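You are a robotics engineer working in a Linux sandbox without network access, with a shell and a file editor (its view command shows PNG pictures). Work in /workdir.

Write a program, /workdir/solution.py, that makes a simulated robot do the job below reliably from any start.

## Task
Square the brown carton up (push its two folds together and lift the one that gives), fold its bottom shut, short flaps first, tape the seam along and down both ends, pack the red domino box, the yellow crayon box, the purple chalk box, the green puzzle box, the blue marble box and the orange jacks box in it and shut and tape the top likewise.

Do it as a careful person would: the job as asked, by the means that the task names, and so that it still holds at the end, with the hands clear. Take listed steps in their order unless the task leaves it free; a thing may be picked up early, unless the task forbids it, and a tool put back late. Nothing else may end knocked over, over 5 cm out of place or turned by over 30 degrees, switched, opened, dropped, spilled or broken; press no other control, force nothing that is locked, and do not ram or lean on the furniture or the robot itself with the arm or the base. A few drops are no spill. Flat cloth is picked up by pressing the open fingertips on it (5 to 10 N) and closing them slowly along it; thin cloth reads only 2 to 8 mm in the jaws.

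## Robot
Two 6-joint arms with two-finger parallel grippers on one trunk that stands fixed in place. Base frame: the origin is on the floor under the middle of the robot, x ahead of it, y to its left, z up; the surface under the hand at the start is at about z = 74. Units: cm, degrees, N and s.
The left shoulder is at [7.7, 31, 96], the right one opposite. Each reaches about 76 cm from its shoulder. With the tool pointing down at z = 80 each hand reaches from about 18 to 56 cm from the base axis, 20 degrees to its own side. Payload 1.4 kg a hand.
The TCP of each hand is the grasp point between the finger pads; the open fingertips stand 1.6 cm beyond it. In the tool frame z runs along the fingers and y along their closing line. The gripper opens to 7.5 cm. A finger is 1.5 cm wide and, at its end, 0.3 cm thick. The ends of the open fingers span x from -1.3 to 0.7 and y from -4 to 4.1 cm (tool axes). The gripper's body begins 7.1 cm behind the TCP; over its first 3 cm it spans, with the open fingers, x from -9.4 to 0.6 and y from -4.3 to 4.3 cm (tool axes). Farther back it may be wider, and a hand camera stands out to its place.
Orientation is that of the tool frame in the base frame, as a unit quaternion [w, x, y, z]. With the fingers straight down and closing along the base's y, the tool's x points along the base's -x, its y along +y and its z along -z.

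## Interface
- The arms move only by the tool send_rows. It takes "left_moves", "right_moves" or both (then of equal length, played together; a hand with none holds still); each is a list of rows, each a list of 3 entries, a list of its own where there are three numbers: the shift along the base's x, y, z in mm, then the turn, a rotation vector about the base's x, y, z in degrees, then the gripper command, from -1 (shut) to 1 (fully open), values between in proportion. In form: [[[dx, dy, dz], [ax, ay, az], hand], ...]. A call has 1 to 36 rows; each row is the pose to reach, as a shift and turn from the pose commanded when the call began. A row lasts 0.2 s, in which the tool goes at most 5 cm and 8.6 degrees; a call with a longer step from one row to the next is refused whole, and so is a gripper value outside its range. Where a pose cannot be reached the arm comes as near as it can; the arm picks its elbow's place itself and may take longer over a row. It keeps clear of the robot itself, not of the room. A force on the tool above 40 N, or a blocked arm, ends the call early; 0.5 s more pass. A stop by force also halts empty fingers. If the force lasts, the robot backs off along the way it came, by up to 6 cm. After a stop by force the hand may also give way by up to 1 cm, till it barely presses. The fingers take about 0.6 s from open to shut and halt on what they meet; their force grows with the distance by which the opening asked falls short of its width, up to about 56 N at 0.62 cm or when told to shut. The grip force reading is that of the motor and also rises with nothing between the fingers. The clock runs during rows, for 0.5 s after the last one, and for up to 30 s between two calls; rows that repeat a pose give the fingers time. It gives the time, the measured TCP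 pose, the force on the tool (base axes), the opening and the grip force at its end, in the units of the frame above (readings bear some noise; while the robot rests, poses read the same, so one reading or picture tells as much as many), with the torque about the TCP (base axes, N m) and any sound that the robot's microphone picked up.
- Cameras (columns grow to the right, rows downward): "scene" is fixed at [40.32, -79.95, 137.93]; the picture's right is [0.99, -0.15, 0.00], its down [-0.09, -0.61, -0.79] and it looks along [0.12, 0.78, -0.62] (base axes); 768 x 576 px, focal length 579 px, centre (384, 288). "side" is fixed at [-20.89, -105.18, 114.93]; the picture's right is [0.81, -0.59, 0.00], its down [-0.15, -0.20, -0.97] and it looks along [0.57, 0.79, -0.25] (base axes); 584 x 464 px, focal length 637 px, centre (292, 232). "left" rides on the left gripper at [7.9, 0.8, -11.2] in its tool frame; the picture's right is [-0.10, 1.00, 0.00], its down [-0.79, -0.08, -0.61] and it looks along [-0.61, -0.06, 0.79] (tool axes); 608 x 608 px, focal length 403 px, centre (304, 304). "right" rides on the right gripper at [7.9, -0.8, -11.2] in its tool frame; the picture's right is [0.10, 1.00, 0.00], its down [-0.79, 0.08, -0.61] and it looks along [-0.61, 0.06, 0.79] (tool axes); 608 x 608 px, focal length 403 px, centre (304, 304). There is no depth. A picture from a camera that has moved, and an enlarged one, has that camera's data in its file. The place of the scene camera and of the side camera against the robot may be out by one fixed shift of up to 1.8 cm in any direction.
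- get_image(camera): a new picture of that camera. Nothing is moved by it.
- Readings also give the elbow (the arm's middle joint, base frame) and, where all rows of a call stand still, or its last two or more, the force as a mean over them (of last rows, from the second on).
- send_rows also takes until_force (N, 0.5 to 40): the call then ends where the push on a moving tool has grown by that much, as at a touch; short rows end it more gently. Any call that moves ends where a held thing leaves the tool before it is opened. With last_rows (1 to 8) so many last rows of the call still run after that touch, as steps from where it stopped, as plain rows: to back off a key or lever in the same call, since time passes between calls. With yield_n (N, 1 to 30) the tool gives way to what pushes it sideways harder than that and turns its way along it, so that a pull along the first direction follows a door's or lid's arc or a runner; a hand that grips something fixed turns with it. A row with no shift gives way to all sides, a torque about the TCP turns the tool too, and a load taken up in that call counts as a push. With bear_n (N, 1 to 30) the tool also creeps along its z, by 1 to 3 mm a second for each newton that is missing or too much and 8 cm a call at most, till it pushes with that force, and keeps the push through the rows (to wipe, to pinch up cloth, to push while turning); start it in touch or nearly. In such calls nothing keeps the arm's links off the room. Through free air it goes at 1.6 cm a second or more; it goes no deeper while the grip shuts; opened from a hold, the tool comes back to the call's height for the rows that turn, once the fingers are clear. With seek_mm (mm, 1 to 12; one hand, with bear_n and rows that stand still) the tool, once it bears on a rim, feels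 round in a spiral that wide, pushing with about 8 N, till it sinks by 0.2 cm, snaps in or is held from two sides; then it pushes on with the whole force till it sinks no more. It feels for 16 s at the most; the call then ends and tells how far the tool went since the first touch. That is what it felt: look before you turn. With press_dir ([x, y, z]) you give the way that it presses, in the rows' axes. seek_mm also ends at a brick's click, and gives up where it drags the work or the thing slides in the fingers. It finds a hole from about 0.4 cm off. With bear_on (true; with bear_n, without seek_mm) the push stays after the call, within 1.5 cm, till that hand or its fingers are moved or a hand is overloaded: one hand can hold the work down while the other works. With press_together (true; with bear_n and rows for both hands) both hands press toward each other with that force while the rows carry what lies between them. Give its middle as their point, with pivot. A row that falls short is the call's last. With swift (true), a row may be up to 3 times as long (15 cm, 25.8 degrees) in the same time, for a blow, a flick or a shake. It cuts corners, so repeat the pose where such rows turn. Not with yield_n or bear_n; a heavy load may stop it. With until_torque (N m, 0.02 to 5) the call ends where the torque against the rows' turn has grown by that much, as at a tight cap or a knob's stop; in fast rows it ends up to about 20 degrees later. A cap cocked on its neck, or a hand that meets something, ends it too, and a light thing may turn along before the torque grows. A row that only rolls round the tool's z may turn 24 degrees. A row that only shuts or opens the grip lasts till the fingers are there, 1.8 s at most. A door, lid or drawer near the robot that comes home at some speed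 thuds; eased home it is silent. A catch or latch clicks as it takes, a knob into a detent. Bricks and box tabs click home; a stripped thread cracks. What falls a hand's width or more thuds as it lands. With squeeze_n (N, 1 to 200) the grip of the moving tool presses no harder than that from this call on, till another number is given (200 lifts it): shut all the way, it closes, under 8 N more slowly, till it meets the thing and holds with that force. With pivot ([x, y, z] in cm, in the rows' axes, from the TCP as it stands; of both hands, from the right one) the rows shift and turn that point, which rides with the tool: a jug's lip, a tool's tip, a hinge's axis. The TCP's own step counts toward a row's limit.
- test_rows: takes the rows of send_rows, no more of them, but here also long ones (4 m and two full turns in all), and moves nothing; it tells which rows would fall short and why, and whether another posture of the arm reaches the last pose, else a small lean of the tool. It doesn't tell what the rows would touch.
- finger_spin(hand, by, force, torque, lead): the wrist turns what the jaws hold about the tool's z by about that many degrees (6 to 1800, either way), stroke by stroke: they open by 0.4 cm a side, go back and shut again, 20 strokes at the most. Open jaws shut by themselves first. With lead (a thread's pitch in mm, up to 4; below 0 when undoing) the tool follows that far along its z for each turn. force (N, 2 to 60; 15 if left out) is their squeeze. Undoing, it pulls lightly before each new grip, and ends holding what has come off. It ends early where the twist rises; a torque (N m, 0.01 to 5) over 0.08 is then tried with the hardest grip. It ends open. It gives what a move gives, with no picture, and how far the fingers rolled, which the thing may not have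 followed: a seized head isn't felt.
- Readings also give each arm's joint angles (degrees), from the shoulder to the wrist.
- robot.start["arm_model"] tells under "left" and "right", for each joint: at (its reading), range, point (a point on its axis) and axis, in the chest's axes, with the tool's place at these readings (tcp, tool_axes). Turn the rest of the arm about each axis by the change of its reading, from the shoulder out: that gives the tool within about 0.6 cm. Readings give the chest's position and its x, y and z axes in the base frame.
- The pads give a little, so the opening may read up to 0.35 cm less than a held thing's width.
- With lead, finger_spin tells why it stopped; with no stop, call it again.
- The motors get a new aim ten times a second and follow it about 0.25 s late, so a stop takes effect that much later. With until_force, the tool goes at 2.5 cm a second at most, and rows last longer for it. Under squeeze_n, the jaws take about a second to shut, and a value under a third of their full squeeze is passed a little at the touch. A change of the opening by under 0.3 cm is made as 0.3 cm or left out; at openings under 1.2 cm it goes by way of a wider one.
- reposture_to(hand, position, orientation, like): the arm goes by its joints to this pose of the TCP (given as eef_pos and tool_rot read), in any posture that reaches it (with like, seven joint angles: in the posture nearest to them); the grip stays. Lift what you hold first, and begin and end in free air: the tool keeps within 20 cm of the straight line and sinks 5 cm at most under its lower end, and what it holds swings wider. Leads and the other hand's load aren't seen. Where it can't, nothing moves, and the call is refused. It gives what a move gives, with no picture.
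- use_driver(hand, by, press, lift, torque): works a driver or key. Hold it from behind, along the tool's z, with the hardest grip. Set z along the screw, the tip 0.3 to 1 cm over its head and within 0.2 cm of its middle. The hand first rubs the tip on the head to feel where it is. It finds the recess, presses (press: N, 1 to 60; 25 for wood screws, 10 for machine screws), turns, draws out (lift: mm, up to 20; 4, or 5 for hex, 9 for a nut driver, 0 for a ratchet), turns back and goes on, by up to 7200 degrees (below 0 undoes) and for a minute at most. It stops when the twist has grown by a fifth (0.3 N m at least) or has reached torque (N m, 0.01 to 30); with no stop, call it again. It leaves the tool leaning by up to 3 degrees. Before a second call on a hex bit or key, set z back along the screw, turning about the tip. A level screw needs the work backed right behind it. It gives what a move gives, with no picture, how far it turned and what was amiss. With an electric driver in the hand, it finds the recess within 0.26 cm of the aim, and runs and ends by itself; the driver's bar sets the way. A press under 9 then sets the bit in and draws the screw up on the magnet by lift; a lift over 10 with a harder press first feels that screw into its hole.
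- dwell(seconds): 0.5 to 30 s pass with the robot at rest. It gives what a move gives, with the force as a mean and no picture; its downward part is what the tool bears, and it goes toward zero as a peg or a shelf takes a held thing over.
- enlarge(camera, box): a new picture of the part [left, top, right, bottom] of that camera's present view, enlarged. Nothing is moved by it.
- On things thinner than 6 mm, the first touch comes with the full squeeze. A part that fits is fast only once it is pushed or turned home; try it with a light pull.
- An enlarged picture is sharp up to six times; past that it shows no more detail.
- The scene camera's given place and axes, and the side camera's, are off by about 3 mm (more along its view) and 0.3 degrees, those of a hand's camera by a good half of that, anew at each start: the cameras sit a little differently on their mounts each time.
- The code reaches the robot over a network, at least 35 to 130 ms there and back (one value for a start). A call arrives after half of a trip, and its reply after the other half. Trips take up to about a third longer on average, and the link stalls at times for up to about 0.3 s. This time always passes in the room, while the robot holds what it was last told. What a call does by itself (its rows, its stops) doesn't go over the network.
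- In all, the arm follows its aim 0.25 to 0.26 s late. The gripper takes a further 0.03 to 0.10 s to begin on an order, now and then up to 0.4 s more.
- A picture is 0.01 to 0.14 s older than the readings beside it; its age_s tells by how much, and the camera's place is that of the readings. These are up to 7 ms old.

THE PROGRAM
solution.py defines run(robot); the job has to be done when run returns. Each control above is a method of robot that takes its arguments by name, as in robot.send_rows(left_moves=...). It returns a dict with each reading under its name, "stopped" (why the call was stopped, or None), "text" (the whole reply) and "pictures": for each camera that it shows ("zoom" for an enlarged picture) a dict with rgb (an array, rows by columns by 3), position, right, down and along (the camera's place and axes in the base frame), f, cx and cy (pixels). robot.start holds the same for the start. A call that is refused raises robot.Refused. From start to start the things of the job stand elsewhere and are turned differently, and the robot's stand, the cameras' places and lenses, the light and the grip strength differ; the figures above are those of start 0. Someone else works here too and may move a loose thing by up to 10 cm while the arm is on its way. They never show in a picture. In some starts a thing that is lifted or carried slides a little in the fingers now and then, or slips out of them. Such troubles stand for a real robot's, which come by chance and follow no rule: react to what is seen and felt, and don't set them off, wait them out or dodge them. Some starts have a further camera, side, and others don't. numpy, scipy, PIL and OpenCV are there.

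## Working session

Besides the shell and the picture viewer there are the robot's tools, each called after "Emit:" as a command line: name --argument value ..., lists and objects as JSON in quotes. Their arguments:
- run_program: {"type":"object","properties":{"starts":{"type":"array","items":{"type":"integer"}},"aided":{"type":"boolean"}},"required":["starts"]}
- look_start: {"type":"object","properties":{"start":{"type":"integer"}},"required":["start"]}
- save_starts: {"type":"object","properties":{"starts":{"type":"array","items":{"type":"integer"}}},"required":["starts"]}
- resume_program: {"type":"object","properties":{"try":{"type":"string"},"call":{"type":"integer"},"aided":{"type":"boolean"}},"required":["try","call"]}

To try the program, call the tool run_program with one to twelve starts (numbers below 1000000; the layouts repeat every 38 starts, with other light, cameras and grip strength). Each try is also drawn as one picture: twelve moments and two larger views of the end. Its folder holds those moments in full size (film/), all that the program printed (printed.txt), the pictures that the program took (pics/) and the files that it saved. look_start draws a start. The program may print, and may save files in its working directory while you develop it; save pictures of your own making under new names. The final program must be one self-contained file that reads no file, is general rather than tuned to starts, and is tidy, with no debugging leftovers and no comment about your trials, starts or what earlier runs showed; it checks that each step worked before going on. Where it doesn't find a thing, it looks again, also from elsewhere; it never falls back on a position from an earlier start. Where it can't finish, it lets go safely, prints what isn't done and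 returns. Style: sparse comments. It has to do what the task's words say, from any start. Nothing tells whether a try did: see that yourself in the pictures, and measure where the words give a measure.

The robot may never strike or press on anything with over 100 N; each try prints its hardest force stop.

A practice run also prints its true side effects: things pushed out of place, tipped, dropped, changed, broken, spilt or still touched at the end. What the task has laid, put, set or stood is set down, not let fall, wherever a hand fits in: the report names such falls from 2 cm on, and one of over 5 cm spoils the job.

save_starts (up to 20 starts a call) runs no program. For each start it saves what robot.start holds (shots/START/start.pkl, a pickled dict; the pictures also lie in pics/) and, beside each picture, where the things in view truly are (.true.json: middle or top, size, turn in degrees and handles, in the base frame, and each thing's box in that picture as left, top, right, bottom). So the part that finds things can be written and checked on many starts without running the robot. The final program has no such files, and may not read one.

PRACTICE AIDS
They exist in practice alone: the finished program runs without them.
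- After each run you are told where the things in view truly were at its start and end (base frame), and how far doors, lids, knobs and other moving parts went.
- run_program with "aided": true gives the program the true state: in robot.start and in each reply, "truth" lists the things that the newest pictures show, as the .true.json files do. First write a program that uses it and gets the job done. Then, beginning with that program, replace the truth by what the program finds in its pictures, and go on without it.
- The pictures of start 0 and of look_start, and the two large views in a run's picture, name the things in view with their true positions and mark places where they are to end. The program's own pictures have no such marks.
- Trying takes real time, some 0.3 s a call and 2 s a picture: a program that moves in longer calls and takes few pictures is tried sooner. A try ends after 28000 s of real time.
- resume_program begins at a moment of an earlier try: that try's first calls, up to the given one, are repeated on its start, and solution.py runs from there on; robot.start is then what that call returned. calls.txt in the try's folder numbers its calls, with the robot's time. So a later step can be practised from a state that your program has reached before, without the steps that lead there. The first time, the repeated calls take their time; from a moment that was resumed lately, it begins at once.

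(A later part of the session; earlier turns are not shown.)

```bash
cd /workdir && cat src2/i_job.py | head -330
```

```text
# ---------------------------------------------------------------- the job

LYING, UPRIGHT = carton(-180, 90, SHUT, OPEN), carton(90, 90, SHUT, OPEN)
# where in the carton each toy's inner lower edge is set down
SLOTS = {"red": (-5, 1.5, 0.7), "yellow": (-5, -2.1, 1.4), "purple": (5, -2.1, 1.4), "green": (5, 1.5, 0.7),
         "blue": (0, -1.7, 3.4), "orange": (0, 1.5, 4.3)}


class Job(Gunner):
    """The steps of the job."""

    inside, effort = dict.fromkeys(TOYS, 0.0), 7

    def make_room(self):
        """Chooses the place to work at, and clears it and the carton's way there."""
        edge = max(next((x for x in range(10, 50) if self.table.inset([(x, y, TABLE)]) > 0), 32) for y in (-8, -20))
        self.spot = vec(np.clip(edge + 11, 43, 49), -13)
        self.landing, self.berth = self.spot + (0, 0.8 * (self.spot[0] - 43)), vec(max(self.spot[0], 47), -24)
        start, end = self.where("carton"), placed(*self.berth, -90)
        self.zones = [block((-20 - 1.5 * t, 20 + 2.5 * t), (-13.5, 13.5), (-1, 9), None, blend(start, end, t))
                      for t in np.linspace(0, 1, 5)]
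        self.zones.append(block((-17, 20), (-14.5, 16), (-1, 9), None, placed(*self.spot, -90)))
        if self.in_the_way(*self.things["gun"]):
            self.stage_gun()
        for name in sorted(TOYS, key=lambda n: self.where(n)[0, 3]):
            if self.in_the_way(*self.things[name]):
                self.move_toy(name, lambda: self.waiting_places(name))
        self.zones = self.zones[-2:]

    def waiting_places(self, name):
        places = self.free_places(name, np.arange(24, 66, 3), np.arange(-4, 42, 3), (-60, -20, 20, 90), self.zones)
        base = self.bot.arm["left"].base
        places.sort(key=lambda p: max(45, np.linalg.norm(p[1][:3, 3] - base)) / 8 - min(p[0], 4.5) + abs(p[1][1, 0]))
        return [T for room, T in places[:60] if room > 1]

    def see_sleeve(self, guess, angles, reach):
        """Finds the carton on its long wall, and the angle of its end walls; the guess is for the lower wall's middle."""
        def attempt(views, angle, T, reach):
            return locate(views, carton(0, angle), T @ pose((WIDE * cosd(angle), 0, 0)), reach, 2 * reach)

        self.bot.stand_back(apply(guess, carton(0).corners[::3]))
        views = [self.bot.view("scene", guess[:3, 3] + 6 * Z, 30)]
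        seen = max((attempt(views, a, guess, reach) for a in angles), key=lambda s: s.merit)
        for step in (6, 3, 1):
            wall = seen.shape.wall
            T = seen.T @ pose((-WIDE * cosd(wall), 0, 0))
            others = [attempt(views, a, T, 0.5) for a in (wall - step, wall + step) if a > 1]
            seen = max([seen] + others, key=lambda s: s.merit)
        self.things["carton"] = seen.shape, seen.T
        if not seen.sure:
            self.see_carton([carton(0, a) for a in (2, 25, 50, 70, 90, 110)], reach=4, free=HANDS)
        return self.things["carton"][0].wall

    def square(self):
        """Holds the left fold, and lifts the right one up and over, far enough for the creases to take."""
        beyond = 138
        for _ in range(4):
            shape, T = self.things["carton"]
            wall = self.see_sleeve(T @ pose((-WIDE * cosd(shape.wall), 0, 0)), (2, 25, 50, 70, 90), 3)
            if abs(wall - 90) <= 5:
                return
            if wall < 8:
                self.things["carton"] = FLAT, self.where("carton")
                self.lay_out(self.berth)
            elif wall > 50:
                beyond += 1.2 * (90 - wall)
            self.raise_fold(beyond)
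        raise Failure("the carton does not stay square")

    def raise_fold(self, beyond):
        bot, (shape, T) = self.bot, self.things["carton"]
        C = T @ pose((-WIDE * cosd(shape.wall), 0, 0))
        u, v = C[:3, 0], C[:3, 1]
        flat, stay, low, slack, floor = shape.wall < 8, 0.0, 0.0, 0.0, 0.0

        def finger(x, z, lean):
            return reaching(apply(C, (x, 0, z)), aim(leaning(u, lean), -v))

        def holding(out=0.0, up=0.0):
            return finger(stay - 11 - out, low + up, 42)

        def fold_at(angle, lean=28):
            deep = np.interp(angle, (2, 30), (0, 1))
            T = finger(LONG + 2 * WIDE * cosd(angle) + 0.5 * deep + slack, floor + 2 * WIDE * sind(angle), lean)
            return shifted(T, T[:3, 2] * (0.3 + 1.2 * deep))

        def squeeze(force):
            return {"left": force * u - 3 * Z, "right": -force * u}

        beside = finger(28.5, 1.2, 28) if flat else shifted(fold_at(shape.wall), 2 * u)
        bot.jaws(left=0, right=0, rows=2)
        self.approach(left=holding(1.5, 6), right=shifted(beside, 4.5 * Z))
        bot.move(left=holding(1.5, 1.2), right=beside, step=1.5)
        bot.settle(*HANDS)
        if flat:
            bot.move(left=holding(1.5), right=finger(28.5, 0, 28), push=each(-3 * Z), rows=3)
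            floor, low = bot.miss("right")[2], bot.miss("left")[2]
            bot.move(right=finger(28.5, floor + 0.3, 28), push={"right": 0 * Z}, rows=2)
            bot.settle("right", within=0.15)
            bot.move(left=holding(), right=finger(26, floor + 0.3, 28), push=squeeze(4), rows=4)
            bot.press(**squeeze(9))
            stay, slack = bot.miss("left") @ u, bot.miss("right") @ u
            expect(abs(slack - stay) < 3, "the fingers have missed the carton's folds")
            bot.move(left=holding(), right=finger(26 + slack, floor + 2.8, 28), step=0.7)
            bot.press(**squeeze(18), rows=6)
            bot.press_together(28, rows=self.effort)
        else:
            bot.move(left=holding(1.5), push={"left": -3 * Z}, rows=3)
            bot.move(left=holding(), right=fold_at(shape.wall), rows=4)
        for angle, force in ((20, 17), (30, 14), (45, 8), (60, 4), (75, 2), (88, 2)):
            if angle > shape.wall:
                bot.move(right=fold_at(angle), push=squeeze(force if flat else min(force, 9)), step=1.0)
                if flat and angle == 45 and (bot.miss("right") - bot.miss("left")) @ u > 0.8:
                    self.effort = 11
                    bot.move(right=fold_at(4), step=1.0)
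                    raise Failure("the folds do not give")
                expect(np.linalg.norm(bot.miss("right")) < 4, "the fold does not rise")
        bot.move(right=fold_at(97, 45), push={"right": -2 * u - 2 * Z}, step=1)
        bot.press(right=-1.5 * u - 9 * Z)
        bot.move(left=[holding(2, 1), holding(7, 5), holding(16, 10)], push={"left": 0 * Z})
        for angle, lean, force in ((110, 40, 8), (122, 30, 6), (beyond, 20, 6)):
            bot.move(right=fold_at(min(angle, beyond), lean), push={"right": -u - force * Z}, step=1.0)
        bot.robot.dwell(seconds=6)
        bot.move(right=[fold_at(a, 25) for a in (125, 110, 95) if a < beyond], push={"right": -2 * Z}, step=1.5)
        bot.move(right=[shifted(fold_at(80, 25), 2 * u + Z), shifted(fold_at(80, 25), 5 * (u + Z))], push={"right": 0 * Z})
        self.things["carton"] = carton(0), shifted(C, -3 * u)

    def tumble(self, offset, after, place, quarter=90):
        """Clamps the end walls between three fingertips, lifts the carton and rolls its near side up."""
        bot, (before, T) = self.bot, self.things["carton"]
        start = T @ pose(before.middle * Z + offset)
        end = placed(*place, -90) @ pose(after.middle * Z, rot(X, -quarter)) @ pose(offset)
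        corners = apply(inv(start) @ T, before.corners)
        low = min((corners @ rot(X, -a)[2]).min() for a in np.linspace(0, quarter, 7))
        lifted = [shifted(F, (TABLE + 1.8 - low - F[2, 3]) * Z) for F in (start, end)]
        frames = [start] + [blend(*lifted, t) for t in np.linspace(0, 1, 7)] + [end]

        def grip(tilt, spin):
            toward = rot(X, -spin) @ Y
            return reaching(-(LONG + 0.3) * X, aim(X * cosd(tilt) + toward * sind(tilt), toward), vec(-1.3, 0, 1.6))

        def merit(G):
            room = min(self.clearance(apply(F @ G, outline(6.0)), ["carton"]) for F in (start, end))
            return min(bot.arm["left"].margin(*(F @ G for F in frames)) / 6, room, 2.5) + (start @ G)[2, 2] / 9

        G = max((grip(*angles) for angles in product((16, 22, 29, 35), (20, 28, 35, 43, 50))), key=merit)
        expect(merit(G) > 0, "the left hand has no room beside the carton")

        def hands(F, out, up=0.0):
            u, v = F[:3, 0], np.cross(Z, F[:3, 0])
            R = aim(leaning(-u, 45), -v * cosd(15) + (Z - u) * sind(15) * sind(45))
            right = reaching(F[:3, 3] + u * (LONG + 0.3 + out) + up * Z, R, vec(0.7, 0, 1.6))
            return {"left": shifted(F @ G, up * Z - out * u), "right": right}

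        def squeeze(F):
            return {"left": 10 * F[:3, 0], "right": -10 * F[:3, 0]}

        bot.jaws(left=5.6, right=0, rows=2)
        self.approach(**hands(start, 4, 2))
        bot.move(**hands(start, 1.2))
        bot.settle(*HANDS)
        bot.move(**hands(start, 0), push=squeeze(start), rows=6)
        out = (bot.miss("right") - bot.miss("left")) @ start[:3, 0] / 2
        expect(abs(out) < 1.5, "the fingers have missed the carton's end walls")
        for part in np.split(np.array(frames[1:-1]), (1, 3, 5)):
            bot.move(**{h: [hands(F, out)[h] for F in part] for h in HANDS}, push=squeeze(part[-1]), step=1, turn=3.5)
            if (bot.miss("right") - bot.miss("left")) @ part[-1][:3, 0] < -2.5:
                bot.move(**hands(part[-1], 4.5, 1), push=each(0 * Z), rows=5)
                raise Failure("the carton has slipped out of the hands")
        bot.move(**hands(end, out, -0.3), step=0.6)
        bot.move(**hands(end, 1.5, -0.3), push=each(0 * Z), rows=6)
        bot.move(**hands(end, 4.5, 2))
        self.see_carton([after, before], placed(*place, -90), 3, 8, HANDS)
        expect(self.things["carton"][0] is after, "the carton has not turned over")

    def set_on_end(self, after):
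        """Pinches the upper long flap of the lying carton, and rolls the carton onto its far end."""
        if self.things["carton"][0].roll:
            self.slide(self.berth + (1, 5), within=(2.5, 8))
        place = self.landing
        bot, arm, (before, T) = self.bot, self.bot.arm["left"], self.things["carton"]
        far, near = before.corners[:, 1].max(), before.corners[:, 1].min()
        pivots = T @ pose(far * Y), placed(*place, -90) @ pose(-(WIDE + BOARD) * Y)
        frames = [shifted(blend(*pivots, t * t), min(1.5, 9 * t, 9 - 9 * t) * Z) @ pose(R=rot(X, -90 * t)) @ pose(-far * Y)
                  for t in np.linspace(0, 1, 10)]

        def pinch(x, lean, deep):
            R = aim(Y * cosd(lean) + X * sind(lean), Y * sind(lean) - X * cosd(lean))
            return reaching((x, near + deep, 2 * WIDE + 1.5 * BOARD), R, vec(-0.3, 0, 1.2))

        def before_edge(G):
            raised = G @ pose(R=rot(X, 14 * np.sign(G[2, 1])))
            return shifted(raised, (near - 2.4 - G[1, 3]) * Y - X)

        def merit(G):
            room, q = before.clearance(apply(G, outline(3.0))).min(), arm.ik(T @ before_edge(G))[0]
            margins = [arm.margin(T @ G) + 8, arm.margin(frames[-1] @ shifted(G, -4.5 * Y)), 4 * arm.from_trunk(q),
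                       4 * arm.from_trunk(arm.ik(T @ G)[0])]
            return min(*margins, 6, 30 * room - 9) + G[1, 3] - near - abs(G[0, 3]) / 2

        G = max((pinch(*p) for p in product((1, 0, -2, -4), (45, 52, 60, 68), (2.6, 3.2, 4))), key=merit)
        clear = before_edge(G)
        bot.jaws(left=4.5, rows=2)
        self.approach(left=T @ clear)
        bot.settle("left")
        bot.move(left=T @ G, step=1.2)
        bot.settle("left", tries=1)
        bot.jaws(left=0, squeeze=30, rows=6)
        held = 0.1 < bot.width("left") < 1.2
        if held:
            bot.move(left=[F @ G for F in frames[1:]] + [shifted(frames[-1] @ G, -0.2 * Z)], step=1.2, turn=4)
        bot.jaws(left=3.5)
        bot.move(left=frames[-1] @ shifted(G, clear[:3, 3] - G[:3, 3]) if held else T @ clear, step=1.5)
        self.see_carton([after, before], placed(*place, -90), 3, 8, HANDS)
        expect(self.things["carton"][0] is after, "the carton has not come to stand")

    def stand(self):
        shape = self.things["carton"][0]
        if shape.roll == 0:
            if abs(shape.wall - 90) > 5:
                self.square()
            self.set_on_end(carton(-90))

    def upper(self, near, short, far):
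        """The standing carton's shape, with these angles of the flaps that are up."""
        if self.things["carton"][0].roll < 0:
            shape = carton(-90, 90, (near, short, far, short), OPEN)
        else:
            shape = carton(90, 90, SHUT, (far, short, near, short))
        shape.flaps = near, short, far
        return shape

    def hinges(self):
        shape, T = self.things["carton"]
        return shifted(T, (shape.middle + HINGE - 0.1) * Z)

    def spread_long_flaps(self, most):
        """Bends both long flaps outward, so that the short ones can pass between them."""
        bot, B = self.bot, self.hinges()
        u, v = B[:3, 0], B[:3, 1]

        def inside(hand, angle, up=0.0):
            s = bot.arm[hand].side
            p = apply(B, (-1.5 * s, -s * (WIDE - 0.8 + 6 * sind(angle)), 5.7 * cosd(angle) + up))
            return reaching(p, aim(leaning(s * u, 40), -s * u))

        bot.jaws(left=0, right=0, rows=2)
        self.approach(**both(inside, -20, 5))
        bot.settle(*HANDS, tries=2)
        bot.move(**both(inside, -20), step=1.5)
        force = 2.0
        for angle in np.linspace(0, most, 4):
            bot.move(**both(inside, angle), push={"left": -force * v, "right": force * v}, step=0.8, rows=3)
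            force = np.clip(force + 0.8 + 0.75 * (bot.miss("left") - bot.miss("right")) @ v, 1, 9)
        bot.move(**both(inside, -10), push=each(0 * Z), step=1)
        bot.move(**both(inside, -10, 5))
        self.see_carton(free=HANDS)

    def fold_short_flaps(self, most):
        for spread in (0, 16, 26):
            if spread:
                self.spread_long_flaps(spread)
            if self.push_short_flaps(most):
                return self.see_carton([self.upper(0, 65, 0)], reach=3)
            self.see_carton([self.upper(0, short, 0) for short in (0, 25)], reach=4, turn=10, free=HANDS)
        raise Failure("the short flaps do not fold")

    def push_short_flaps(self, most):
        """Pushes them in against each other; tells whether they went."""
        bot, B = self.bot, self.hinges()
        u = B[:3, 0]

        def inward(hand, angle):
            return bot.arm[hand].side * u * cosd(angle) - Z * sind(angle)

        def on_flap(hand, angle, off=0.5, radius=5.8):
            s = bot.arm[hand].side
            p = apply(B, (-s * LONG, 0, -BOARD)) + radius * inward(hand, angle - 90) - off * inward(hand, angle)
            return reaching(p, aim(leaning(s * u, np.interp(angle, (0, 45, 90, 135), (56, 40, 32, 22))), -s * u))

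        bot.jaws(left=5, right=5, rows=2)
        self.approach(**both(on_flap, 0, 4))
        bot.settle(*HANDS)
        bot.move(**both(on_flap, 0))
        force = 2.0
        for angle in [*range(12, most, 16), most]:
            bot.move(**both(on_flap, angle), push={h: force * inward(h, angle) for h in HANDS}, step=1)
            lags = [-bot.miss(h) @ inward(h, angle) for h in HANDS]
            if np.mean(lags) > 1.6 or max(lags) > 2.8:
                break
            force = np.clip(force + 1.5 * np.mean(lags) + 0.3, 1, 8)
        back = [a for a in (90, 60) if a < angle] or [angle]
        bot.move(**{h: [on_flap(h, a) for a in back] for h in HANDS}, push=each(0 * Z), step=1.5)
        bot.move(**(both(on_flap, 30, 2, 9) if angle > 70 else both(on_flap, 0, 3, 7)))
        return angle > 100

    def fold_far_flap(self, ajar):
        """Both hands pinch it at its root and turn it in; the right hand ends pressing it down."""
        bot, B = self.bot, self.hinges()
        u, v = B[:3, 0], B[:3, 1]

        def pinch(hand, angle, radius, x=5.8, lean=32, beyond=0.0, back=0.0, off=0.0, tilt=None):
            s = bot.arm[hand].side
            R = rot(u, angle if tilt is None else tilt) @ aim(leaning(s * u, lean), -s * u)
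            p = apply(B, (-s * x, WIDE + beyond, 0)) + rot(u, angle) @ (radius * Z + off * v)
            return reaching(p - back * R[:, 2], R)

        def end_grip(angle, back=0.0):
            return pinch("left", angle, 5.5, x=8.2, lean=74, back=back)

        def pin(angle, off):
            return pinch("right", angle, 5.5, x=1.5, lean=45, off=off, tilt=5)

        if ajar < 20:
            bot.jaws(left=6, right=6)
            bot.move(**both(pinch, 15, 10.5, beyond=2.2))
            bot.settle(*HANDS)
            bot.move(**both(pinch, 15, 5, beyond=1), step=1.2)
            down = each(1.5)
            for opening in (6, 5, 3.5, 1.5):
                bot.move(**both(pinch, 15, 0.6), opening=each(opening), push={h: -down[h] * Z for h in HANDS}, step=1, rows=4)
                down = {h: np.clip(down[h] + 3 * bot.miss(h)[2], 0, 9) for h in HANDS}
            bot.jaws(left=0, right=0, squeeze=25, rows=5)
            expect(all(0.1 < bot.width(h) < 1.7 for h in HANDS), "the fingers have missed the far flap")
            for angle in (27, 39, 51):
                bot.move(**both(pinch, angle, 0.6), push={h: -down[h] * Z for h in HANDS}, turn=3)
                down = {h: np.clip(down[h] + 2 * bot.miss(h)[2], 2, 9) for h in HANDS}
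            bot.move(left=bot.goal("left"), opening={"left": 2}, push={"left": 0 * Z, "right": -5 * Z}, rows=3)
```

```bash
cd /workdir && cat src2/i_job.py | tail -n +331
```

```text
            bot.move(left=[pinch("left", 51, 4, x=7.5, lean=45), end_grip(51)], step=1.2, turn=5)
        else:
            bot.jaws(left=3.5)
            self.approach(left=end_grip(ajar, 6), right=shifted(pin(73, 4), 5 * Z))
            bot.settle("left")
            bot.move(left=end_grip(ajar), step=1.2)
        bot.settle("left", tries=1)
        bot.jaws(left=0, squeeze=25, rows=5)
        expect(0.1 < bot.width("left") < 1.2, "the fingers have missed the far flap's end")
        bot.press(left=-6 * Z, right=0 * Z)
        if ajar < 20:
            bot.jaws(right=2)
            bot.move(right=pinch("right", 51, 0.8, back=10), step=1.5)
        bot.move(left=end_grip(74), push={"left": -7 * Z}, turn=2.5)
        bot.jaws(right=0)
        bot.move(right=[shifted(bot.goal("right"), 3 * Z), pin(73, 4)])
        bot.settle("right")
        bot.move(right=pin(73, 0.3), step=1)
        bot.press(right=-13 * Z - 1.5 * v, left=0 * Z)
        bot.move(left=shifted(end_grip(74), 1.1 * Z), opening={"left": 3}, rows=5)
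        bot.move(left=shifted(end_grip(74, 5), 1.1 * Z), step=1.2)
        bot.move(right=pin(90, 0.3), push={"right": -17 * Z}, step=0.5)
        bot.move(left=shifted(end_grip(74, 5), 9 * Z))
        expect(abs(bot.miss("right")[2]) < 1.3, "the far flap is not down")
        self.see_carton([self.upper(0, 90, 90)], reach=2.5)

    def fold_near_flap(self):
        """The left hand pushes it over, and ends pressing on both long flaps."""
        bot, B = self.bot, self.hinges()
        u, v, arm = B[:3, 0], B[:3, 1], bot.arm["left"]
        pinned, drift, more = bot.miss("right") @ v, 0.0, 0.0

        def on_flap(angle, off=0.0):
            R = rot(u, np.interp(angle, (0, 90), (20, 0))) @ aim(leaning(u, 40), -u)
            arm.tip = vec(0.5, -1.8 * np.sign(R[:, 1] @ v), 1.6)
            return reaching(apply(B, (-3, drift - WIDE, 0)) + rot(u, -angle) @ (5.9 * Z - (0.4 + off) * v), R, arm.tip)

        bot.jaws(left=3.6)
        bot.travel("left", shifted(on_flap(0, 1.5), 5 * Z))
        bot.settle("left")
        bot.move(left=on_flap(0, 1.5), step=1.5)
        for angle, force in ((0, 1), (10, 3.5), (20, 5.5), (32, 6.5), (45, 7.5), (60, 8.5), (75, 9.5), (90, 11)):
            way = rot(u, -angle) @ v
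            push = (force + more) * way
            bot.move(left=on_flap(angle), push={"left": push, "right": -19 * Z - v * (push @ v)}, step=1, rows=3)
            drift = bot.miss("right") @ v - pinned
            more = np.clip(more - 1.5 * (bot.tip("left") - apply(on_flap(angle), arm.tip)) @ way, -1, 5)
        arm.tip = FINGERTIP
        bot.press(left=-24 * Z, right=-3 * Z)
        bot.move(right=shifted(bot.goal("right"), 5 * Z + 3 * u), push={"right": 0 * Z}, step=1)
        expect(abs(bot.tip("left")[2] - B[2, 3] - 0.7) < 1.3, "the long flaps are not down")
        self.see_carton([self.upper(90, 90, 90)], reach=2, free=["right"])

    def hold_down(self):
        """The left hand presses on the seam near its left end."""
        bot, B = self.bot, self.hinges()
        T = reaching(apply(B, (-8.3, 0, 0.4)), aim(leaning(B[:3, 0], 40), -B[:3, 0]), vec(0.5, 0, 1.6))
        if bot.idle(["left"]):
            bot.jaws(left=3.6, rows=2)
            self.approach(left=shifted(T, 5 * Z))
        elif gap(bot.goal("left"), T)[0] > 2.5:
            bot.move(left=shifted(bot.goal("left"), 2 * Z), push={"left": 0 * Z}, step=0.6)
        else:
            return
        bot.move(left=shifted(T, 2.2 * Z))
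        bot.move(left=T, push={"left": -18 * Z}, step=0.6)

    def tape_half(self, length):
        """Tapes the right end, and sees that the tape then reaches this far along the seam."""
        bot = self.bot
        for force in (5, 6, 7):
            if not self.held:
                self.pick_gun()
            if bot.idle(["left"]):
                self.hold_down()
            self.strip(self.hinges(), force, self.hold_down)
            self.rest_gun()
            if length > 15:
                self.let_up()
            B = self.hinges()
            close = self.glance("right", apply(B, (6, 0, -2)), 30, B[:3, 0] - 0.4 * X, 45)
            views = self.see_carton([self.upper(90, 90, 90)], reach=2, views=[close] if close else [])
            down, along = self.tape_seen(self.hinges(), views)
            if down > 4 and along > length:
                return self.let_up()
        raise Failure("the tape does not stick")

    def let_up(self):
        if not self.bot.idle(["left"]):
            self.bot.move(left=shifted(self.bot.goal("left"), 4 * Z), push={"left": 0 * Z}, step=1)
            self.see_carton(free=HANDS)

    def fold_and_tape(self):
        """Folds the upper flaps down from where they stand, and lays the first strip."""
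        near, short, far = self.things["carton"][0].flaps
        self.stage_gun()
        if self.things["carton"][0].limp:
            self.slide(self.landing, within=(3.5, 8))
        else:
            self.slide(self.spot, within=(2, 6) if far < 20 else (4, 8))
        if near < 40:
            if short < 45:
                self.fold_short_flaps(120)
            self.fold_far_flap(far)
            self.fold_near_flap()
        self.tape_half(12)

    def tape_on(self):
        self.stage_gun()
        self.slide(self.spot, within=(3, 7))
        self.tape_half(20.5)

    def turn_over(self):
        if self.things["carton"][0].roll == -90:
            self.slide(self.spot, within=(4, 8))
            self.tumble(vec(0, -2.5, 1.8), LYING, vec(47, -19))
        if self.things["carton"][0] is LYING:
            self.set_on_end(UPRIGHT)

    def way_in(self, name):
        """The toy's poses from over the carton down to its place, where it stands on its inner edge."""
        x, side = SLOTS[name][0], np.sign(SLOTS[name][1])
        last = pose(SLOTS[name], rot(X, 21 * side)) @ pose(side * TOYS[name][1] / 2 * Y)
        poses = [pose((0.4 * x, 0, 19.5)), pose((0.85 * x, 0, 9)),
                 pose(last[:3, 3] * (0.93, 0.55, 1) + 4 * Z, rot(X, 13 * side)), last]
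        return [self.where("carton") @ P @ pose(R=rot(Z, 180 * (x < 0))) for P in poses]

    def stow(self, name):
        """Lowers the toy that the right hand holds into the carton, and takes the hand out."""
        bot, arm = self.bot, self.bot.arm["right"]
        self.approach(right=self.way_in(name)[0] @ arm.grip)
        way = [T @ arm.grip for T in self.way_in(name)]
        bot.creep("right", [blend(a, b, t) for a, b, ts in zip(way, way[1:], ((0.25, 0.6, 1), (1,), (0.4, 0.75))) for t in ts])
        bot.move(right=way[3], step=0.5, turn=2)
        expect(abs(bot.width("right") - TOYS[name][1]) < 0.6, f"the {name} box has left the hand")
        arm.weight = 0.0
        bot.press(right=-2 * Z, rows=3)
        bot.press(right=0 * Z, rows=1)
        bot.jaws(right=TOYS[name][1] + 0.9)
        del self.held["right"]
        arm.carry()
        bot.move(right=[shifted(way[3], -2.2 * way[3][:3, 2] + 0.5 * Z), way[2]], step=0.9)
        bot.move(right=way[1::-1], opening={"right": 1}, step=1.8)

    def look_inside(self):
        """The toys whose colour the carton shows more of than at the last look."""
        T, before = self.where("carton"), self.inside
        view = self.glance("right", T[:3, 3] + 4 * Z, 29, T[:3, 0], 75)
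        self.see_carton(reach=2, views=[view] if view else [])
        if view:
            within = (np.abs(apply(inv(self.where("carton")), CELLS)[..., :2]) < (LONG, WIDE)).all(-1)
            self.inside = {name: 0.25 * from_above(view, name, 4)[1][within].sum() for name in TOYS}
        return [name for name in TOYS if self.inside[name] > before[name] + 3]

    def find_fallen(self, name):
        shape, T = self.things["carton"]
        if name in TOYS and shape is UPRIGHT and gap(T, self.where(name))[0] < 16 and name in self.look_inside():
            del self.things[name]
        else:
            self.find(name)

    def pack(self, name):
        size = TOYS[name]
        grip, opening = toy_grip(size, 0, 24 if SLOTS[name][0] else 3, 0, 1.7), size[1] + 2

        def handy(T):
            return max((self.ease("right", slid(T, (0, 0, turn)) @ grip, opening, [name]), turn) for turn in (0, 180))

        def places():
            T = self.where("carton")
            found = self.free_places(name, np.arange(27, 54, 3), np.arange(-11, 11, 3), (0, 30, 60, 90, -40),
                                     [block((-14, 14), (-11, 11), (-1, 9), None, T)])
            found.sort(key=lambda p: gap(p[1], placed(38, -3, 30))[0] + abs(yaw_of(p[1]) - 30) / 15 - min(p[0], 6))
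            return (T for room, T in found[:80] if room > 2 and handy(T)[0] > 0.8)

        def plan():
            shape, T = self.things[name]
            ease, turn = handy(T)
            if ease < 0.2:
                raise Moved(f"the {name} box has moved")
            self.things[name] = shape, slid(T, (0, 0, turn))
            return grip, opening, np.eye(4)

        if name not in self.things:
            return
        self.slide(vec(np.clip(self.spot[0] - 4, 40, 43), -26), within=(2.5, 6))
        for _ in range(3):
            if self.things[name][0].size != size:
                self.draw_near(name)
        expect(self.things[name][0].size == size, f"the {name} box does not lie flat")
        if handy(self.where(name))[0] < 0.6:
            self.move_toy(name, places)
        self.take("right", name, plan, TOY_SQUEEZE, size[1], TOY_WEIGHT)
        self.stow(name)
        self.look_inside()

    def recover(self):
        """Lets go, and sees how the carton has been left."""
        self.let_go()
        if self.table is None:
            return
        shape = self.things["carton"][0]
        if shape.roll == 0:
            shapes = [carton(0, wall) for wall in (2, 25, 50, 70, 90, 110)] + [carton(-90)]
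        elif shape is LYING:
            shapes = [LYING, UPRIGHT]
        else:
            flaps = ((0, 0, 0), (0, 30, 0), (0, 65, 0), (0, 65, 25), (0, 70, 40), (0, 75, 53), (25, 75, 53), (53, 85, 53), (90, 90, 90))
            shapes = [shape] + [self.upper(*f) for f in flaps] + [LYING] * (shape.roll < 0 and shape.flaps[0] == 90)
        self.see_carton(shapes, reach=6, turn=30, free=HANDS)

    def persist(self, step, *args):
        """Does a step; after a mishap, puts things in order and does it again."""
        mishaps = 0.0
        while True:
            try:
                if mishaps:
                    self.recover()
                return step(*args)
            except Failure as trouble:
                mishaps += 0.5 if isinstance(trouble, Moved) else 1
                if mishaps >= 4:
                    raise

    def steps(self):
        def seal(end):
            return [(f"folding the {end} shut", self.fold_and_tape),
                    (f"turning the carton for the {end}'s second strip", lambda: self.slide(self.spot, half_turn=True)),
                    (f"taping the {end}'s second end", self.tape_on)]

        return [("finding the carton", self.calibrate), ("finding the other things", self.survey),
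                ("making room", self.make_room), ("squaring the carton", self.square), ("standing it on end", self.stand),
                *seal("bottom"), ("turning it upright", self.turn_over),
                *[(f"packing the {name} box", lambda name=name: self.pack(name)) for name in TOYS],
                *seal("top"), ("putting the tape gun back", self.return_gun)]

    def leave(self):
        """Lets go of everything, and takes the hands clear."""
        for step in (self.let_go, self.return_gun, lambda: self.bot.stand_back(BENCH)):
            try:
                step()
            except Failure as trouble:
                print("While clearing up:", trouble)


def run(robot):
    job = Job(robot)
    steps = job.steps()
    for i, (what, step) in enumerate(steps):
        try:
            job.persist(step)
        except Failure as trouble:
            print(f"Stopped: {trouble}. Not done: {', '.join(what for what, _ in steps[i:])}.")
            break
    else:
        print("The carton is packed and taped.")
    job.leave()
```

```bash
cd /workdir && cat src2/d_bot.py
```

```text
# ---------------------------------------------------------------- motion

FINGER = np.array([(0.7, 0, 1.6), (-1.3, 0, 1.6), (0.7, 0.3, 1.6), (-1.3, 0.3, 1.6), (0.7, 0, -0.5), (-3.2, 0, -0.5),
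                   (-1, 1.0, -0.5), (0.7, 0, -3), (-5.6, 0, -3), (-1.5, 2.0, -3), (0.7, 0, -6.5), (-8.8, 0, -6.5),
                   (-0.5, 3.3, -6.5), (-4, 3.5, -6.5)])
PALM = np.array([(x, y, z) for x in (-9.4, -4.4, 0.6) for y in (-4.5, 0, 4.5) for z in (-7.1, -11)])
LENS, SIGHT = vec(7.9, 0, -11.2), unit(vec(-0.61, 0, 0.79))
FINGER_EDGES = [(0, 4), (4, 7), (7, 10), (1, 5), (5, 8), (8, 11), (2, 6), (3, 6), (6, 9), (9, 12), (9, 13), (13, 11)]
MOST_LEAD = 9.9
TRUNK_FRONT, TRUNK_TOP = 18.0, 87.0


@lru_cache(maxsize=None)
def outline(opening):
    """Points strewn over the hand, in the tool's frame."""
    finger = np.vstack([np.linspace(FINGER[i], FINGER[j], 4) for i, j in FINGER_EDGES]) + (0, opening / 2, 0)
    camera = LENS + 1.6 * np.vstack([np.eye(3), -np.eye(3)])
    neck = [(-4.4 + 3.8 * cosd(a), 3.8 * sind(a), z) for a in range(0, 360, 45) for z in (-14, -18)]
    return np.vstack([finger, finger * (1, -1, 1), PALM, camera, np.linspace(LENS, (1, 0, -12), 4), neck])


class Arm(Linkage):
    """What one arm is meant to do, and the command that makes its soft joints do it."""

    def __init__(self, hand):
        super().__init__(hand)
        self.name, self.nominal, self.mount = hand, Linkage(hand), np.zeros(6)
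        self.goal = self.sent = self.turning = None
        self.adrift = False
        self.opening, self.push, self.way, self.trim = 7.5, np.zeros(3), np.zeros(6), np.zeros(6)
        self.lag = np.array([-STICTION, STICTION])
        self.carry()

    def carry(self, shape=None, grip=np.eye(4), weight=0.0, tip=FINGERTIP):
        """What the hand holds, the tool's pose in that thing's frame, its weight and the tool's point that counts."""
        self.load = apply(inv(grip), shape.rows[::3, 0]) if shape else np.zeros((0, 3))
        self.grip, self.weight, self.tip = grip, weight, tip

    def strength(self, T, push):
        """The share of this push that the arm can give before it counts as blocked."""
        q = self.ik(T)[0]
        return min(1.0, MOST_LEAD / (gap(self.fk(q + self.give(q, push, self.tip)), self.fk(q))[0] + 1e-6))

    def command(self, T, push):
        q, push = self.ik(T)[0], push * self.strength(T, push)
        moved = np.abs(q - self.turning) > 0.15
        self.way = np.where(moved, np.sign(q - self.turning), self.way)
        self.turning = np.where(moved, q, self.turning)
        lead = self.give(q, push, self.tip)
        if self.weight:
            lead += self.give(q, Z * self.weight, apply(inv(self.grip), 2.5 * Z))
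        q = np.clip(q + lead + self.trim + np.where(self.way > 0, self.lag[1], self.lag[0]), Q_LOW, Q_HIGH)
        q[2] = max(q[2], FORE_BEND + 6)
        return self.nominal.fk(q)

    def learn(self, before, now):
        """Notes by how much each joint has stopped short of its command, after a move through free air."""
        short = np.clip(self.nominal.ik(self.sent)[0] - now, -2.5, 2.5)
        for side, sign in enumerate((-1, 1)):
            telling = (self.way == sign) & ((now - before) * sign > 2)
            self.lag[side] += 0.35 * telling * (short - self.lag[side])

    def pieces(self, q, opening):
        """The arm as convex pieces, each of points and a radius."""
        shoulder, elbow, pitch, wrist, T = self.chain(q)
        fingers = [(apply(T, (FINGER + (0, opening / 2, 0)) * (1, s, 1)), 0.0) for s in (-1, 1)]
        links = ((apply(T, (-4.4, 0, -12)), wrist, 3.8, 2), (wrist, pitch, 4.6, 3), (pitch, elbow, 3.8, 6),
                 (elbow, shoulder, 4.3, 6), (apply(T, LENS), apply(T, (1, 0, -13)), 1.6, 3))
        return fingers + [(apply(T, PALM), 0.0)] + [(np.linspace(a, b, n), r) for a, b, r, n in links]

    def from_trunk(self, q):
        balls = self.balls(q)
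        balls = balls[np.linalg.norm(balls[:, :3] - self.base, axis=1) > 12]
        off = balls[:, [0, 2]] - (TRUNK_FRONT, TRUNK_TOP)
        return (np.linalg.norm(off.clip(0), axis=1) + off.max(1).clip(None, 0) - balls[:, 3] / 2).min()

    def balls(self, q, opening=None):
        pieces = self.pieces(q, self.opening if opening is None else opening) + [(apply(self.fk(q), self.load), 0.0)]
        return np.vstack([np.column_stack([pts, np.full(len(pts), r)]) for pts, r in pieces])


def distance(balls, others):
    return (np.linalg.norm(balls[:, None, :3] - others[:, :3], axis=2) - balls[:, 3:] - others[:, 3]).min()


class Bot:
    """Moves the hands through poses given in the base frame, and takes pictures."""

    def __init__(self, robot):
        self.robot, self.last, self.heard = robot, robot.start, ""
        self.arm = {h: Arm(h) for h in HANDS}
        self.scene, self.scene_error = robot.start["pictures"]["scene"], np.zeros(6)
        self.obstacles, self.gains = {}, {}
        for h, arm in self.arm.items():
            arm.opening, arm.turning = self.width(h), self.joints(h)
            arm.sent, arm.goal = self.reported(h), self.read(h)

    def reported(self, hand):
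        w, x, y, z = self.last[hand + "_tool_rot"]
        return pose(self.last[hand + "_eef_pos"], Rotation.from_quat([x, y, z, w]).as_matrix())

    def joints(self, hand):
        return self.arm[hand].nominal.ik(self.reported(hand))[0]

    def read(self, hand):
        return self.arm[hand].fk(self.joints(hand))

    def goal(self, hand):
        return self.arm[hand].goal

    def width(self, hand):
        return float(self.last[hand + "_gripper_width"])

    def tip(self, hand):
        return apply(self.read(hand), self.arm[hand].tip)

    def miss(self, hand):
        return self.tip(hand) - apply(self.goal(hand), self.arm[hand].tip)

    def idle(self, hands=HANDS):
        return [h for h in hands if not np.any(self.arm[h].push)]

    def cramped(self, hand, T):
        """Whether this command takes the arm close to the trunk or to the other arm."""
        return self.room(hand, self.arm[hand].nominal.ik(T)[0], but=("table", *self.obstacles)) < 1.5

    def send(self, rows, opening=None, **options):
        """Sends commands as they are, splitting long steps. Returns the reason if they were cut short."""
        rows = {h: [self.arm[h].sent] + r for h, r in rows.items()}
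        fine = {h: [] for h in rows}
        for i in range(1, len(next(iter(rows.values())))):
            steps = np.array([gap(r[i - 1], r[i]) for r in rows.values()]) / (4.9, 8.4)
            n = max(1, int(np.ceil(steps.max())))
            for h, r in rows.items():
                fine[h] += [blend(r[i - 1], r[i], (k + 1) / n) for k in range(n)]
        count, grips = len(next(iter(fine.values()))), {}
        for h in fine:
            arm = self.arm[h]
            old, arm.opening = arm.opening, (opening or {}).get(h, arm.opening)
            grips[h] = np.clip(2 * np.linspace(old, arm.opening, count + 1)[1:] / 7.5 - 1, -1, 1)
        for first in range(0, count, 36):
            moves = {}
            for h, r in fine.items():
                arm = self.arm[h]
                moves[h + "_moves"] = [[(10 * (T[:3, 3] - arm.sent[:3, 3])).tolist(),
                                        to_rotvec(T[:3, :3] @ arm.sent[:3, :3].T).tolist(), float(grip)]
                                       for T, grip in zip(r[first:first + 36], grips[h][first:])]
            try:
                if any(self.cramped(h, T) for h, r in fine.items() for T in r[first:first + 36][::-2]):
                    verdict = self.robot.test_rows(**moves)["text"]
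                    expect("fall short" not in verdict, verdict)
                self.last = self.robot.send_rows(**moves, **options)
            except self.robot.Refused as refusal:
                raise Failure(f"a move was refused: {refusal}")
            for h, r in fine.items():
                self.arm[h].sent = r[first:first + 36][-1]
            self.heard += "".join(line for line in self.last["text"].splitlines() if line.startswith("heard"))
            why = self.last["stopped"] or "; ".join(str(v) for k, v in self.last.items() if "out of reach" in k)
            if why:
                halted, meant = HANDS if self.last["stopped"] else list(fine), {h: self.arm[h].sent for h in HANDS}
                for h in halted:
                    lag = 0 if self.last["stopped"] else np.where(self.arm[h].way > 0, *self.arm[h].lag[::-1])
                    self.arm[h].sent, self.arm[h].adrift = self.arm[h].nominal.fk(self.joints(h) + lag), True
                # a pinched flap that turns on its crease is reported as lost, though the jaws still have it
                lost = re.search(r"row (\d+) \((\w+) hand\).*left the tool", why)
                if lost and not self.arm[lost[2]].weight and self.width(lost[2]) > 0.1:
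                    done = min(first + int(lost[1]), count - 1)
                    return self.send({h: fine.get(h, [meant[h]] * count)[done:] for h in HANDS}, **options)
                for h in halted:
                    self.arm[h].goal, self.arm[h].push, self.arm[h].trim = self.read(h), np.zeros(3), np.zeros(6)
                return why
        return None

    def anchor(self, hand):
        """After the robot has changed a command by itself: sets it to the one that is on record here."""
        arm = self.arm[hand]
        x, y, z, w = Rotation.from_matrix(arm.sent[:3, :3]).as_quat()
        with suppress(self.robot.Refused):
            self.last = self.robot.reposture_to(hand=hand, position=arm.sent[:3, 3].tolist(), orientation=[w, x, y, z],
                                                like=self.last[hand + "_joint angles"])
            arm.adrift = bool(self.last["stopped"])

    def press_together(self, force, rows):
        """For a moment, presses the shut hands toward each other harder than commands alone can."""
        still = [[[0, 0, 0], [0, 0, 0], -1]] * rows
        self.last = self.robot.send_rows(left_moves=still, right_moves=still, bear_n=force, press_together=True)
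        for hand, arm in self.arm.items():
            arm.adrift = True
            self.anchor(hand)

    def play(self, poses, push=None, **options):
        """One row for each pose; a hand's push changes evenly to the new one on the way."""
        poses = {**{h: [self.goal(h)] for h in push or {}}, **poses}
        count, rows = max(len(p) for p in poses.values()), {}
        for h, path in poses.items():
            arm = self.arm[h]
            old, new = arm.push, np.asarray((push or {}).get(h, arm.push), float)
            rows[h] = [arm.command(path[min(i, len(path) - 1)], old + (new - old) * (i + 1) / count)
                       for i in range(count)]
            arm.goal, arm.push = path[-1], new
        why = self.send(rows, **options)
        if why:
            raise Failure(why)

    def move(self, step=2.5, turn=6.0, rows=1, **ways):
        """Straight lines through each hand's waypoints; the hands pass their waypoints together."""
        options = {k: ways.pop(k) for k in list(ways) if k not in HANDS}
        ways = {h: [self.goal(h)] + (w if isinstance(w, list) else [w]) for h, w in ways.items()}
        poses = {h: [] for h in ways}
        for i in range(1, max(len(w) for w in ways.values())):
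            ends = {h: (w[min(i - 1, len(w) - 1)], w[min(i, len(w) - 1)]) for h, w in ways.items()}
            n = max(max(gap(*e)[0] / step, gap(*e)[1] / turn) for e in ends.values())
            n = max(rows, int(np.ceil(n - 1e-6)))
            for h, e in ends.items():
                poses[h] += [self.arm[h].eased(blend(*e, (k + 1) / n), self.arm[h].tip) for k in range(n)]
        if not options and self.idle(poses) == list(poses):
            poses = {h: path + path[-1:] * 2 for h, path in poses.items()}
        self.play(poses, **options)

    def press(self, rows=4, **forces):
        self.play({h: [self.goal(h)] * rows for h in forces}, forces)

    def settle(self, *hands, within=0.2, tries=3):
        """In free air: trims the commands until the tips are where they are meant to be."""
        for _ in range(tries):
            off = [h for h in hands if np.linalg.norm(self.miss(h)) > within]
            if not off:
                break
            for h in off:
                arm = self.arm[h]
                error = arm.ik(arm.goal)[0] - self.joints(h)
                error[np.abs(error) < 0.2 * STICTION + 0.05] = 0
                reverse = error * arm.way < 0
                arm.trim = np.clip(arm.trim + np.where(reverse, 0.3, 0.9) * error, -2.5, 2.5)
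                arm.way = np.where(error != 0, np.sign(error), arm.way)
            self.play({h: [self.goal(h)] * 2 for h in off})

    def creep(self, hand, path):
        """In free air, pose by pose: what the joints fall short by at each is added to the next command."""
        arm = self.arm[hand]
        for T in path:
            self.move(**{hand: T}, step=1.4, turn=3.5)
            if np.linalg.norm(self.miss(hand)) < 2.5:
                arm.trim = np.clip(arm.trim + 0.75 * (arm.ik(arm.goal)[0] - self.joints(hand)), -3, 3)

    def back_off(self, hand):
        """Takes the hand away from what it is close to."""
        arm = self.arm[hand]
        for way in (3.2 * Z - 2.5 * arm.goal[:3, 2], 5 * Z, 5 * Z + 2 * X, 4 * Z + 4 * X):
            arm.goal = self.read(hand)
            if self.room(hand, self.joints(hand)) > 2:
                return
            with suppress(Failure):
                return self.move(**{hand: shifted(arm.goal, way)}, step=1.2)

    def jaws(self, rows=4, squeeze=None, **widths):
        """Sets the openings, in cm."""
        for h, w in widths.items():
            self.arm[h].opening = w
        options = {} if squeeze is None else {"squeeze_n": squeeze}
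        if widths:
            self.send({h: [self.arm[h].sent] * rows for h in widths}, **options)

    def room(self, hand, q, opening=None, but=()):
        """How far the arm, at these joint angles, keeps from the table, the things, the trunk and the other arm."""
        other = self.arm[OTHER[hand]]
        balls = self.arm[hand].balls(q, opening)
        gaps = [distance(balls, other.balls(other.ik(other.goal)[0])) - 3, self.arm[hand].from_trunk(q)]
        gaps += [(shape.clearance(apply(inv(T), balls[:, :3])) - balls[:, 3]).min()
                 for name, (shape, T) in self.obstacles.items() if name not in but]
        return min(gaps + ([] if "table" in but else [(balls[:, 2] - balls[:, 3]).min() - TABLE - 3]))

    def route(self, hand, stations, step):
        arm, path = self.arm[hand], [stations[0]]
        for a, b in zip(stations, stations[1:]):
            probe = [arm.fk(a + (b - a) * t) for t in np.linspace(0, 1, 5)]
            n = 4 * max(max(gap(A, B)[0] / step, gap(A, B)[1] / (2 * step)) for A, B in zip(probe, probe[1:]))
            path += list(np.linspace(a, b, int(np.ceil(n)) + 1)[1:])
        return path

    def travel(self, hand, goal, step=3.5):
        """Goes by the joints, over or round whatever is in the way."""
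        arm = self.arm[hand]
        ends = [self.goal(hand), arm.eased(goal, arm.tip)]
        if arm.margin(ends[1]) < -1:
            raise Failure(f"the {hand} hand cannot reach {goal[:3, 3].round()}")
        qs = [arm.ik(T)[0] for T in ends]
        tight = [min(self.room(hand, q), 2.5) - 0.3 for q in qs]

        def aside(T, up, back, out=0):
            U = shifted(T, up * Z + back * unit((arm.base - T[:3, 3]) * (1, 1, 0)) + out * arm.side * Y)
            return arm.ik(arm.eased(U, arm.tip))[0]

        def slack(path, floor):
            least = np.inf
            for i, q in enumerate(path):
                wanted = min(2.5, tight[0] + 0.5 * i, tight[1] + 0.5 * (len(path) - 1 - i))
                least = min(least, self.room(hand, q) - wanted)
                if least < floor:
                    break
            return least

        detours = [(0, 0), (5, 0), (10, 0), (16, 2), (3, 9), (11, 10), (20, 10), (8, 18), (3, 2, 16)]
        best = (-np.inf, None)
        for first, second in sorted(((a, b) for a in detours for b in detours), key=lambda p: sum(p[0] + p[1])):
            vias = [aside(T, *d) for T, d in zip(ends, (first, second)) if any(d)]
            if all((q > Q_LOW).all() and (q < Q_HIGH).all() for q in vias):
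                path = self.route(hand, [qs[0], *vias, qs[1]], step)
                best = max(best, (slack(path, best[0]), path), key=lambda b: b[0])
                if best[0] >= 0:
                    break
        if best[0] < -2:
            raise Failure(f"the {hand} hand finds no free way to {goal[:3, 3].round()}")
        if arm.adrift:
            self.anchor(hand)
        arm.trim = np.zeros(6)
        self.play({hand: [arm.fk(q) for q in best[1][1:]] + [ends[1]] * 3})
        if not arm.weight and not arm.adrift:
            arm.learn(best[1][max(-5, -len(best[1]))], self.joints(hand))

    def veil(self, hand, q, points):
        """The share of the points that the arm, at these joint angles, hides from the scene camera."""
        balls, eye = self.arm[hand].balls(q), np.asarray(self.scene["position"])
        rays = (points - eye) / np.linalg.norm(points - eye, axis=1, keepdims=True)
        off = np.linalg.norm(np.cross(balls[:, None, :3] - eye, rays), axis=2)
        return (off < 1.25 * balls[:, 3:] + 2.5).any(0).mean()

    def rests(self, hand):
        """Joint angles at which the hand is up and out of the way."""
        arm = self.arm[hand]
        turns = [rot(Z, arm.side * azimuth) for azimuth in range(-30, 76, 15)]
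        poses = [pose(arm.base + R @ vec(r, 0, 6), R @ aim(leaning(X, 10), -X)) for R in turns for r in (19, 28)]
        return [q for q, _ in map(arm.ik, poses) if self.room(hand, q) > 5]

    def stand_back(self, points, hands=HANDS):
        """Takes the hands up and out of the scene camera's way to the points."""
        for h in self.idle(hands):
            arm = self.arm[h]
            now = arm.ik(arm.goal)[0]
            choices = [now] * int(self.room(h, now) > 3) + self.rests(h)
            if choices:
                q = min(choices, key=lambda q: self.veil(h, q, points) + 0.002 * gap(arm.fk(q), arm.goal)[0])
                if q is not now:
                    self.travel(h, arm.fk(q))

    def make_way(self, hand, *poses):
        """Takes the other arm back if it is near the hand's way through these poses."""
        arm, other = self.arm[hand], self.arm[OTHER[hand]]
        stations = [arm.ik(arm.eased(T, arm.tip))[0] for T in (arm.goal, *poses)]
        way = np.vstack([arm.balls(a + t * (b - a)) for a, b in zip(stations, stations[1:]) for t in (0.5, 0.75, 1)])
        if self.idle([other.name]) and distance(way, other.balls(other.ik(other.goal)[0])) < 6:
            rest = max(self.rests(other.name), default=None,
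                       key=lambda q: min(12, distance(way, other.balls(q))) - 0.02 * gap(other.fk(q), other.goal)[0])
            if rest is not None:
                self.travel(other.name, other.fk(rest))

    def picture(self, camera, around=None, radius=0.0):
        """A new picture; of the scene camera, enlarged about a point."""
        if camera in HANDS:
            self.last = self.robot.dwell(seconds=0.5)
        if around is None or camera != "scene":
            return self.robot.get_image(camera=camera)["pictures"][camera]
        whole = View(self.scene, camera_pose(self.scene))
        height, width = whole.free.shape
        half = np.array([4 / 3, 1]) * whole.f * radius / np.linalg.norm(around - whole.T[:3, 3])
        half *= min(1.0, width / 2 / half[0], height / 2 / half[1])
        middle = np.clip(whole.project(around), half, (width, height) - half)
        box = [int(c) for c in (*(middle - half), *(middle + half))]
        return self.robot.enlarge(camera=camera, box=box)["pictures"]["zoom"]

    def lens(self, view):
        """The true pose of a view's camera, as far as the errors of the robot are known."""
        if view.camera not in HANDS:
            return nudged(view.given, self.scene_error)
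        arm = self.arm[view.camera]
        return nudged(arm.fk(view.joints) @ inv(arm.nominal.fk(view.joints)) @ view.given, arm.mount)

    def view(self, camera, around=None, radius=0.0, picture=None):
        picture = picture or self.picture(camera, around, radius)
        view = View(picture, camera_pose(picture))
        view.camera, view.given = camera, view.T
        view.joints = self.joints(camera) if camera in HANDS else None
        view.T = self.lens(view)
        for h, arm in self.arm.items():
            pieces = arm.pieces(self.joints(h), self.width(h))
            for pts, radius in pieces[:3] if h == camera else pieces:
                view.cover(pts, 1.25 * radius + (0.6 if h == camera else 1.2))
        if self.gains.get(camera) is None:
            self.gains[camera] = view.cast()
        view.develop(np.ones(3) if self.gains[camera] is None else self.gains[camera])
        return view


def camera_pose(picture):
    left, _, right = np.linalg.svd(np.column_stack([picture[k] for k in ("right", "down", "along")]).astype(float))
    return pose(picture["position"], left @ right)


def watching(target, eye, side):
    """The tool's pose with its camera at the eye and the target in the free upper half of the picture."""
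    sight = rot(Y, 14) @ SIGHT
    return reaching(eye, aim(np.asarray(target) - eye, side) @ aim(sight, X).T, LENS)
```

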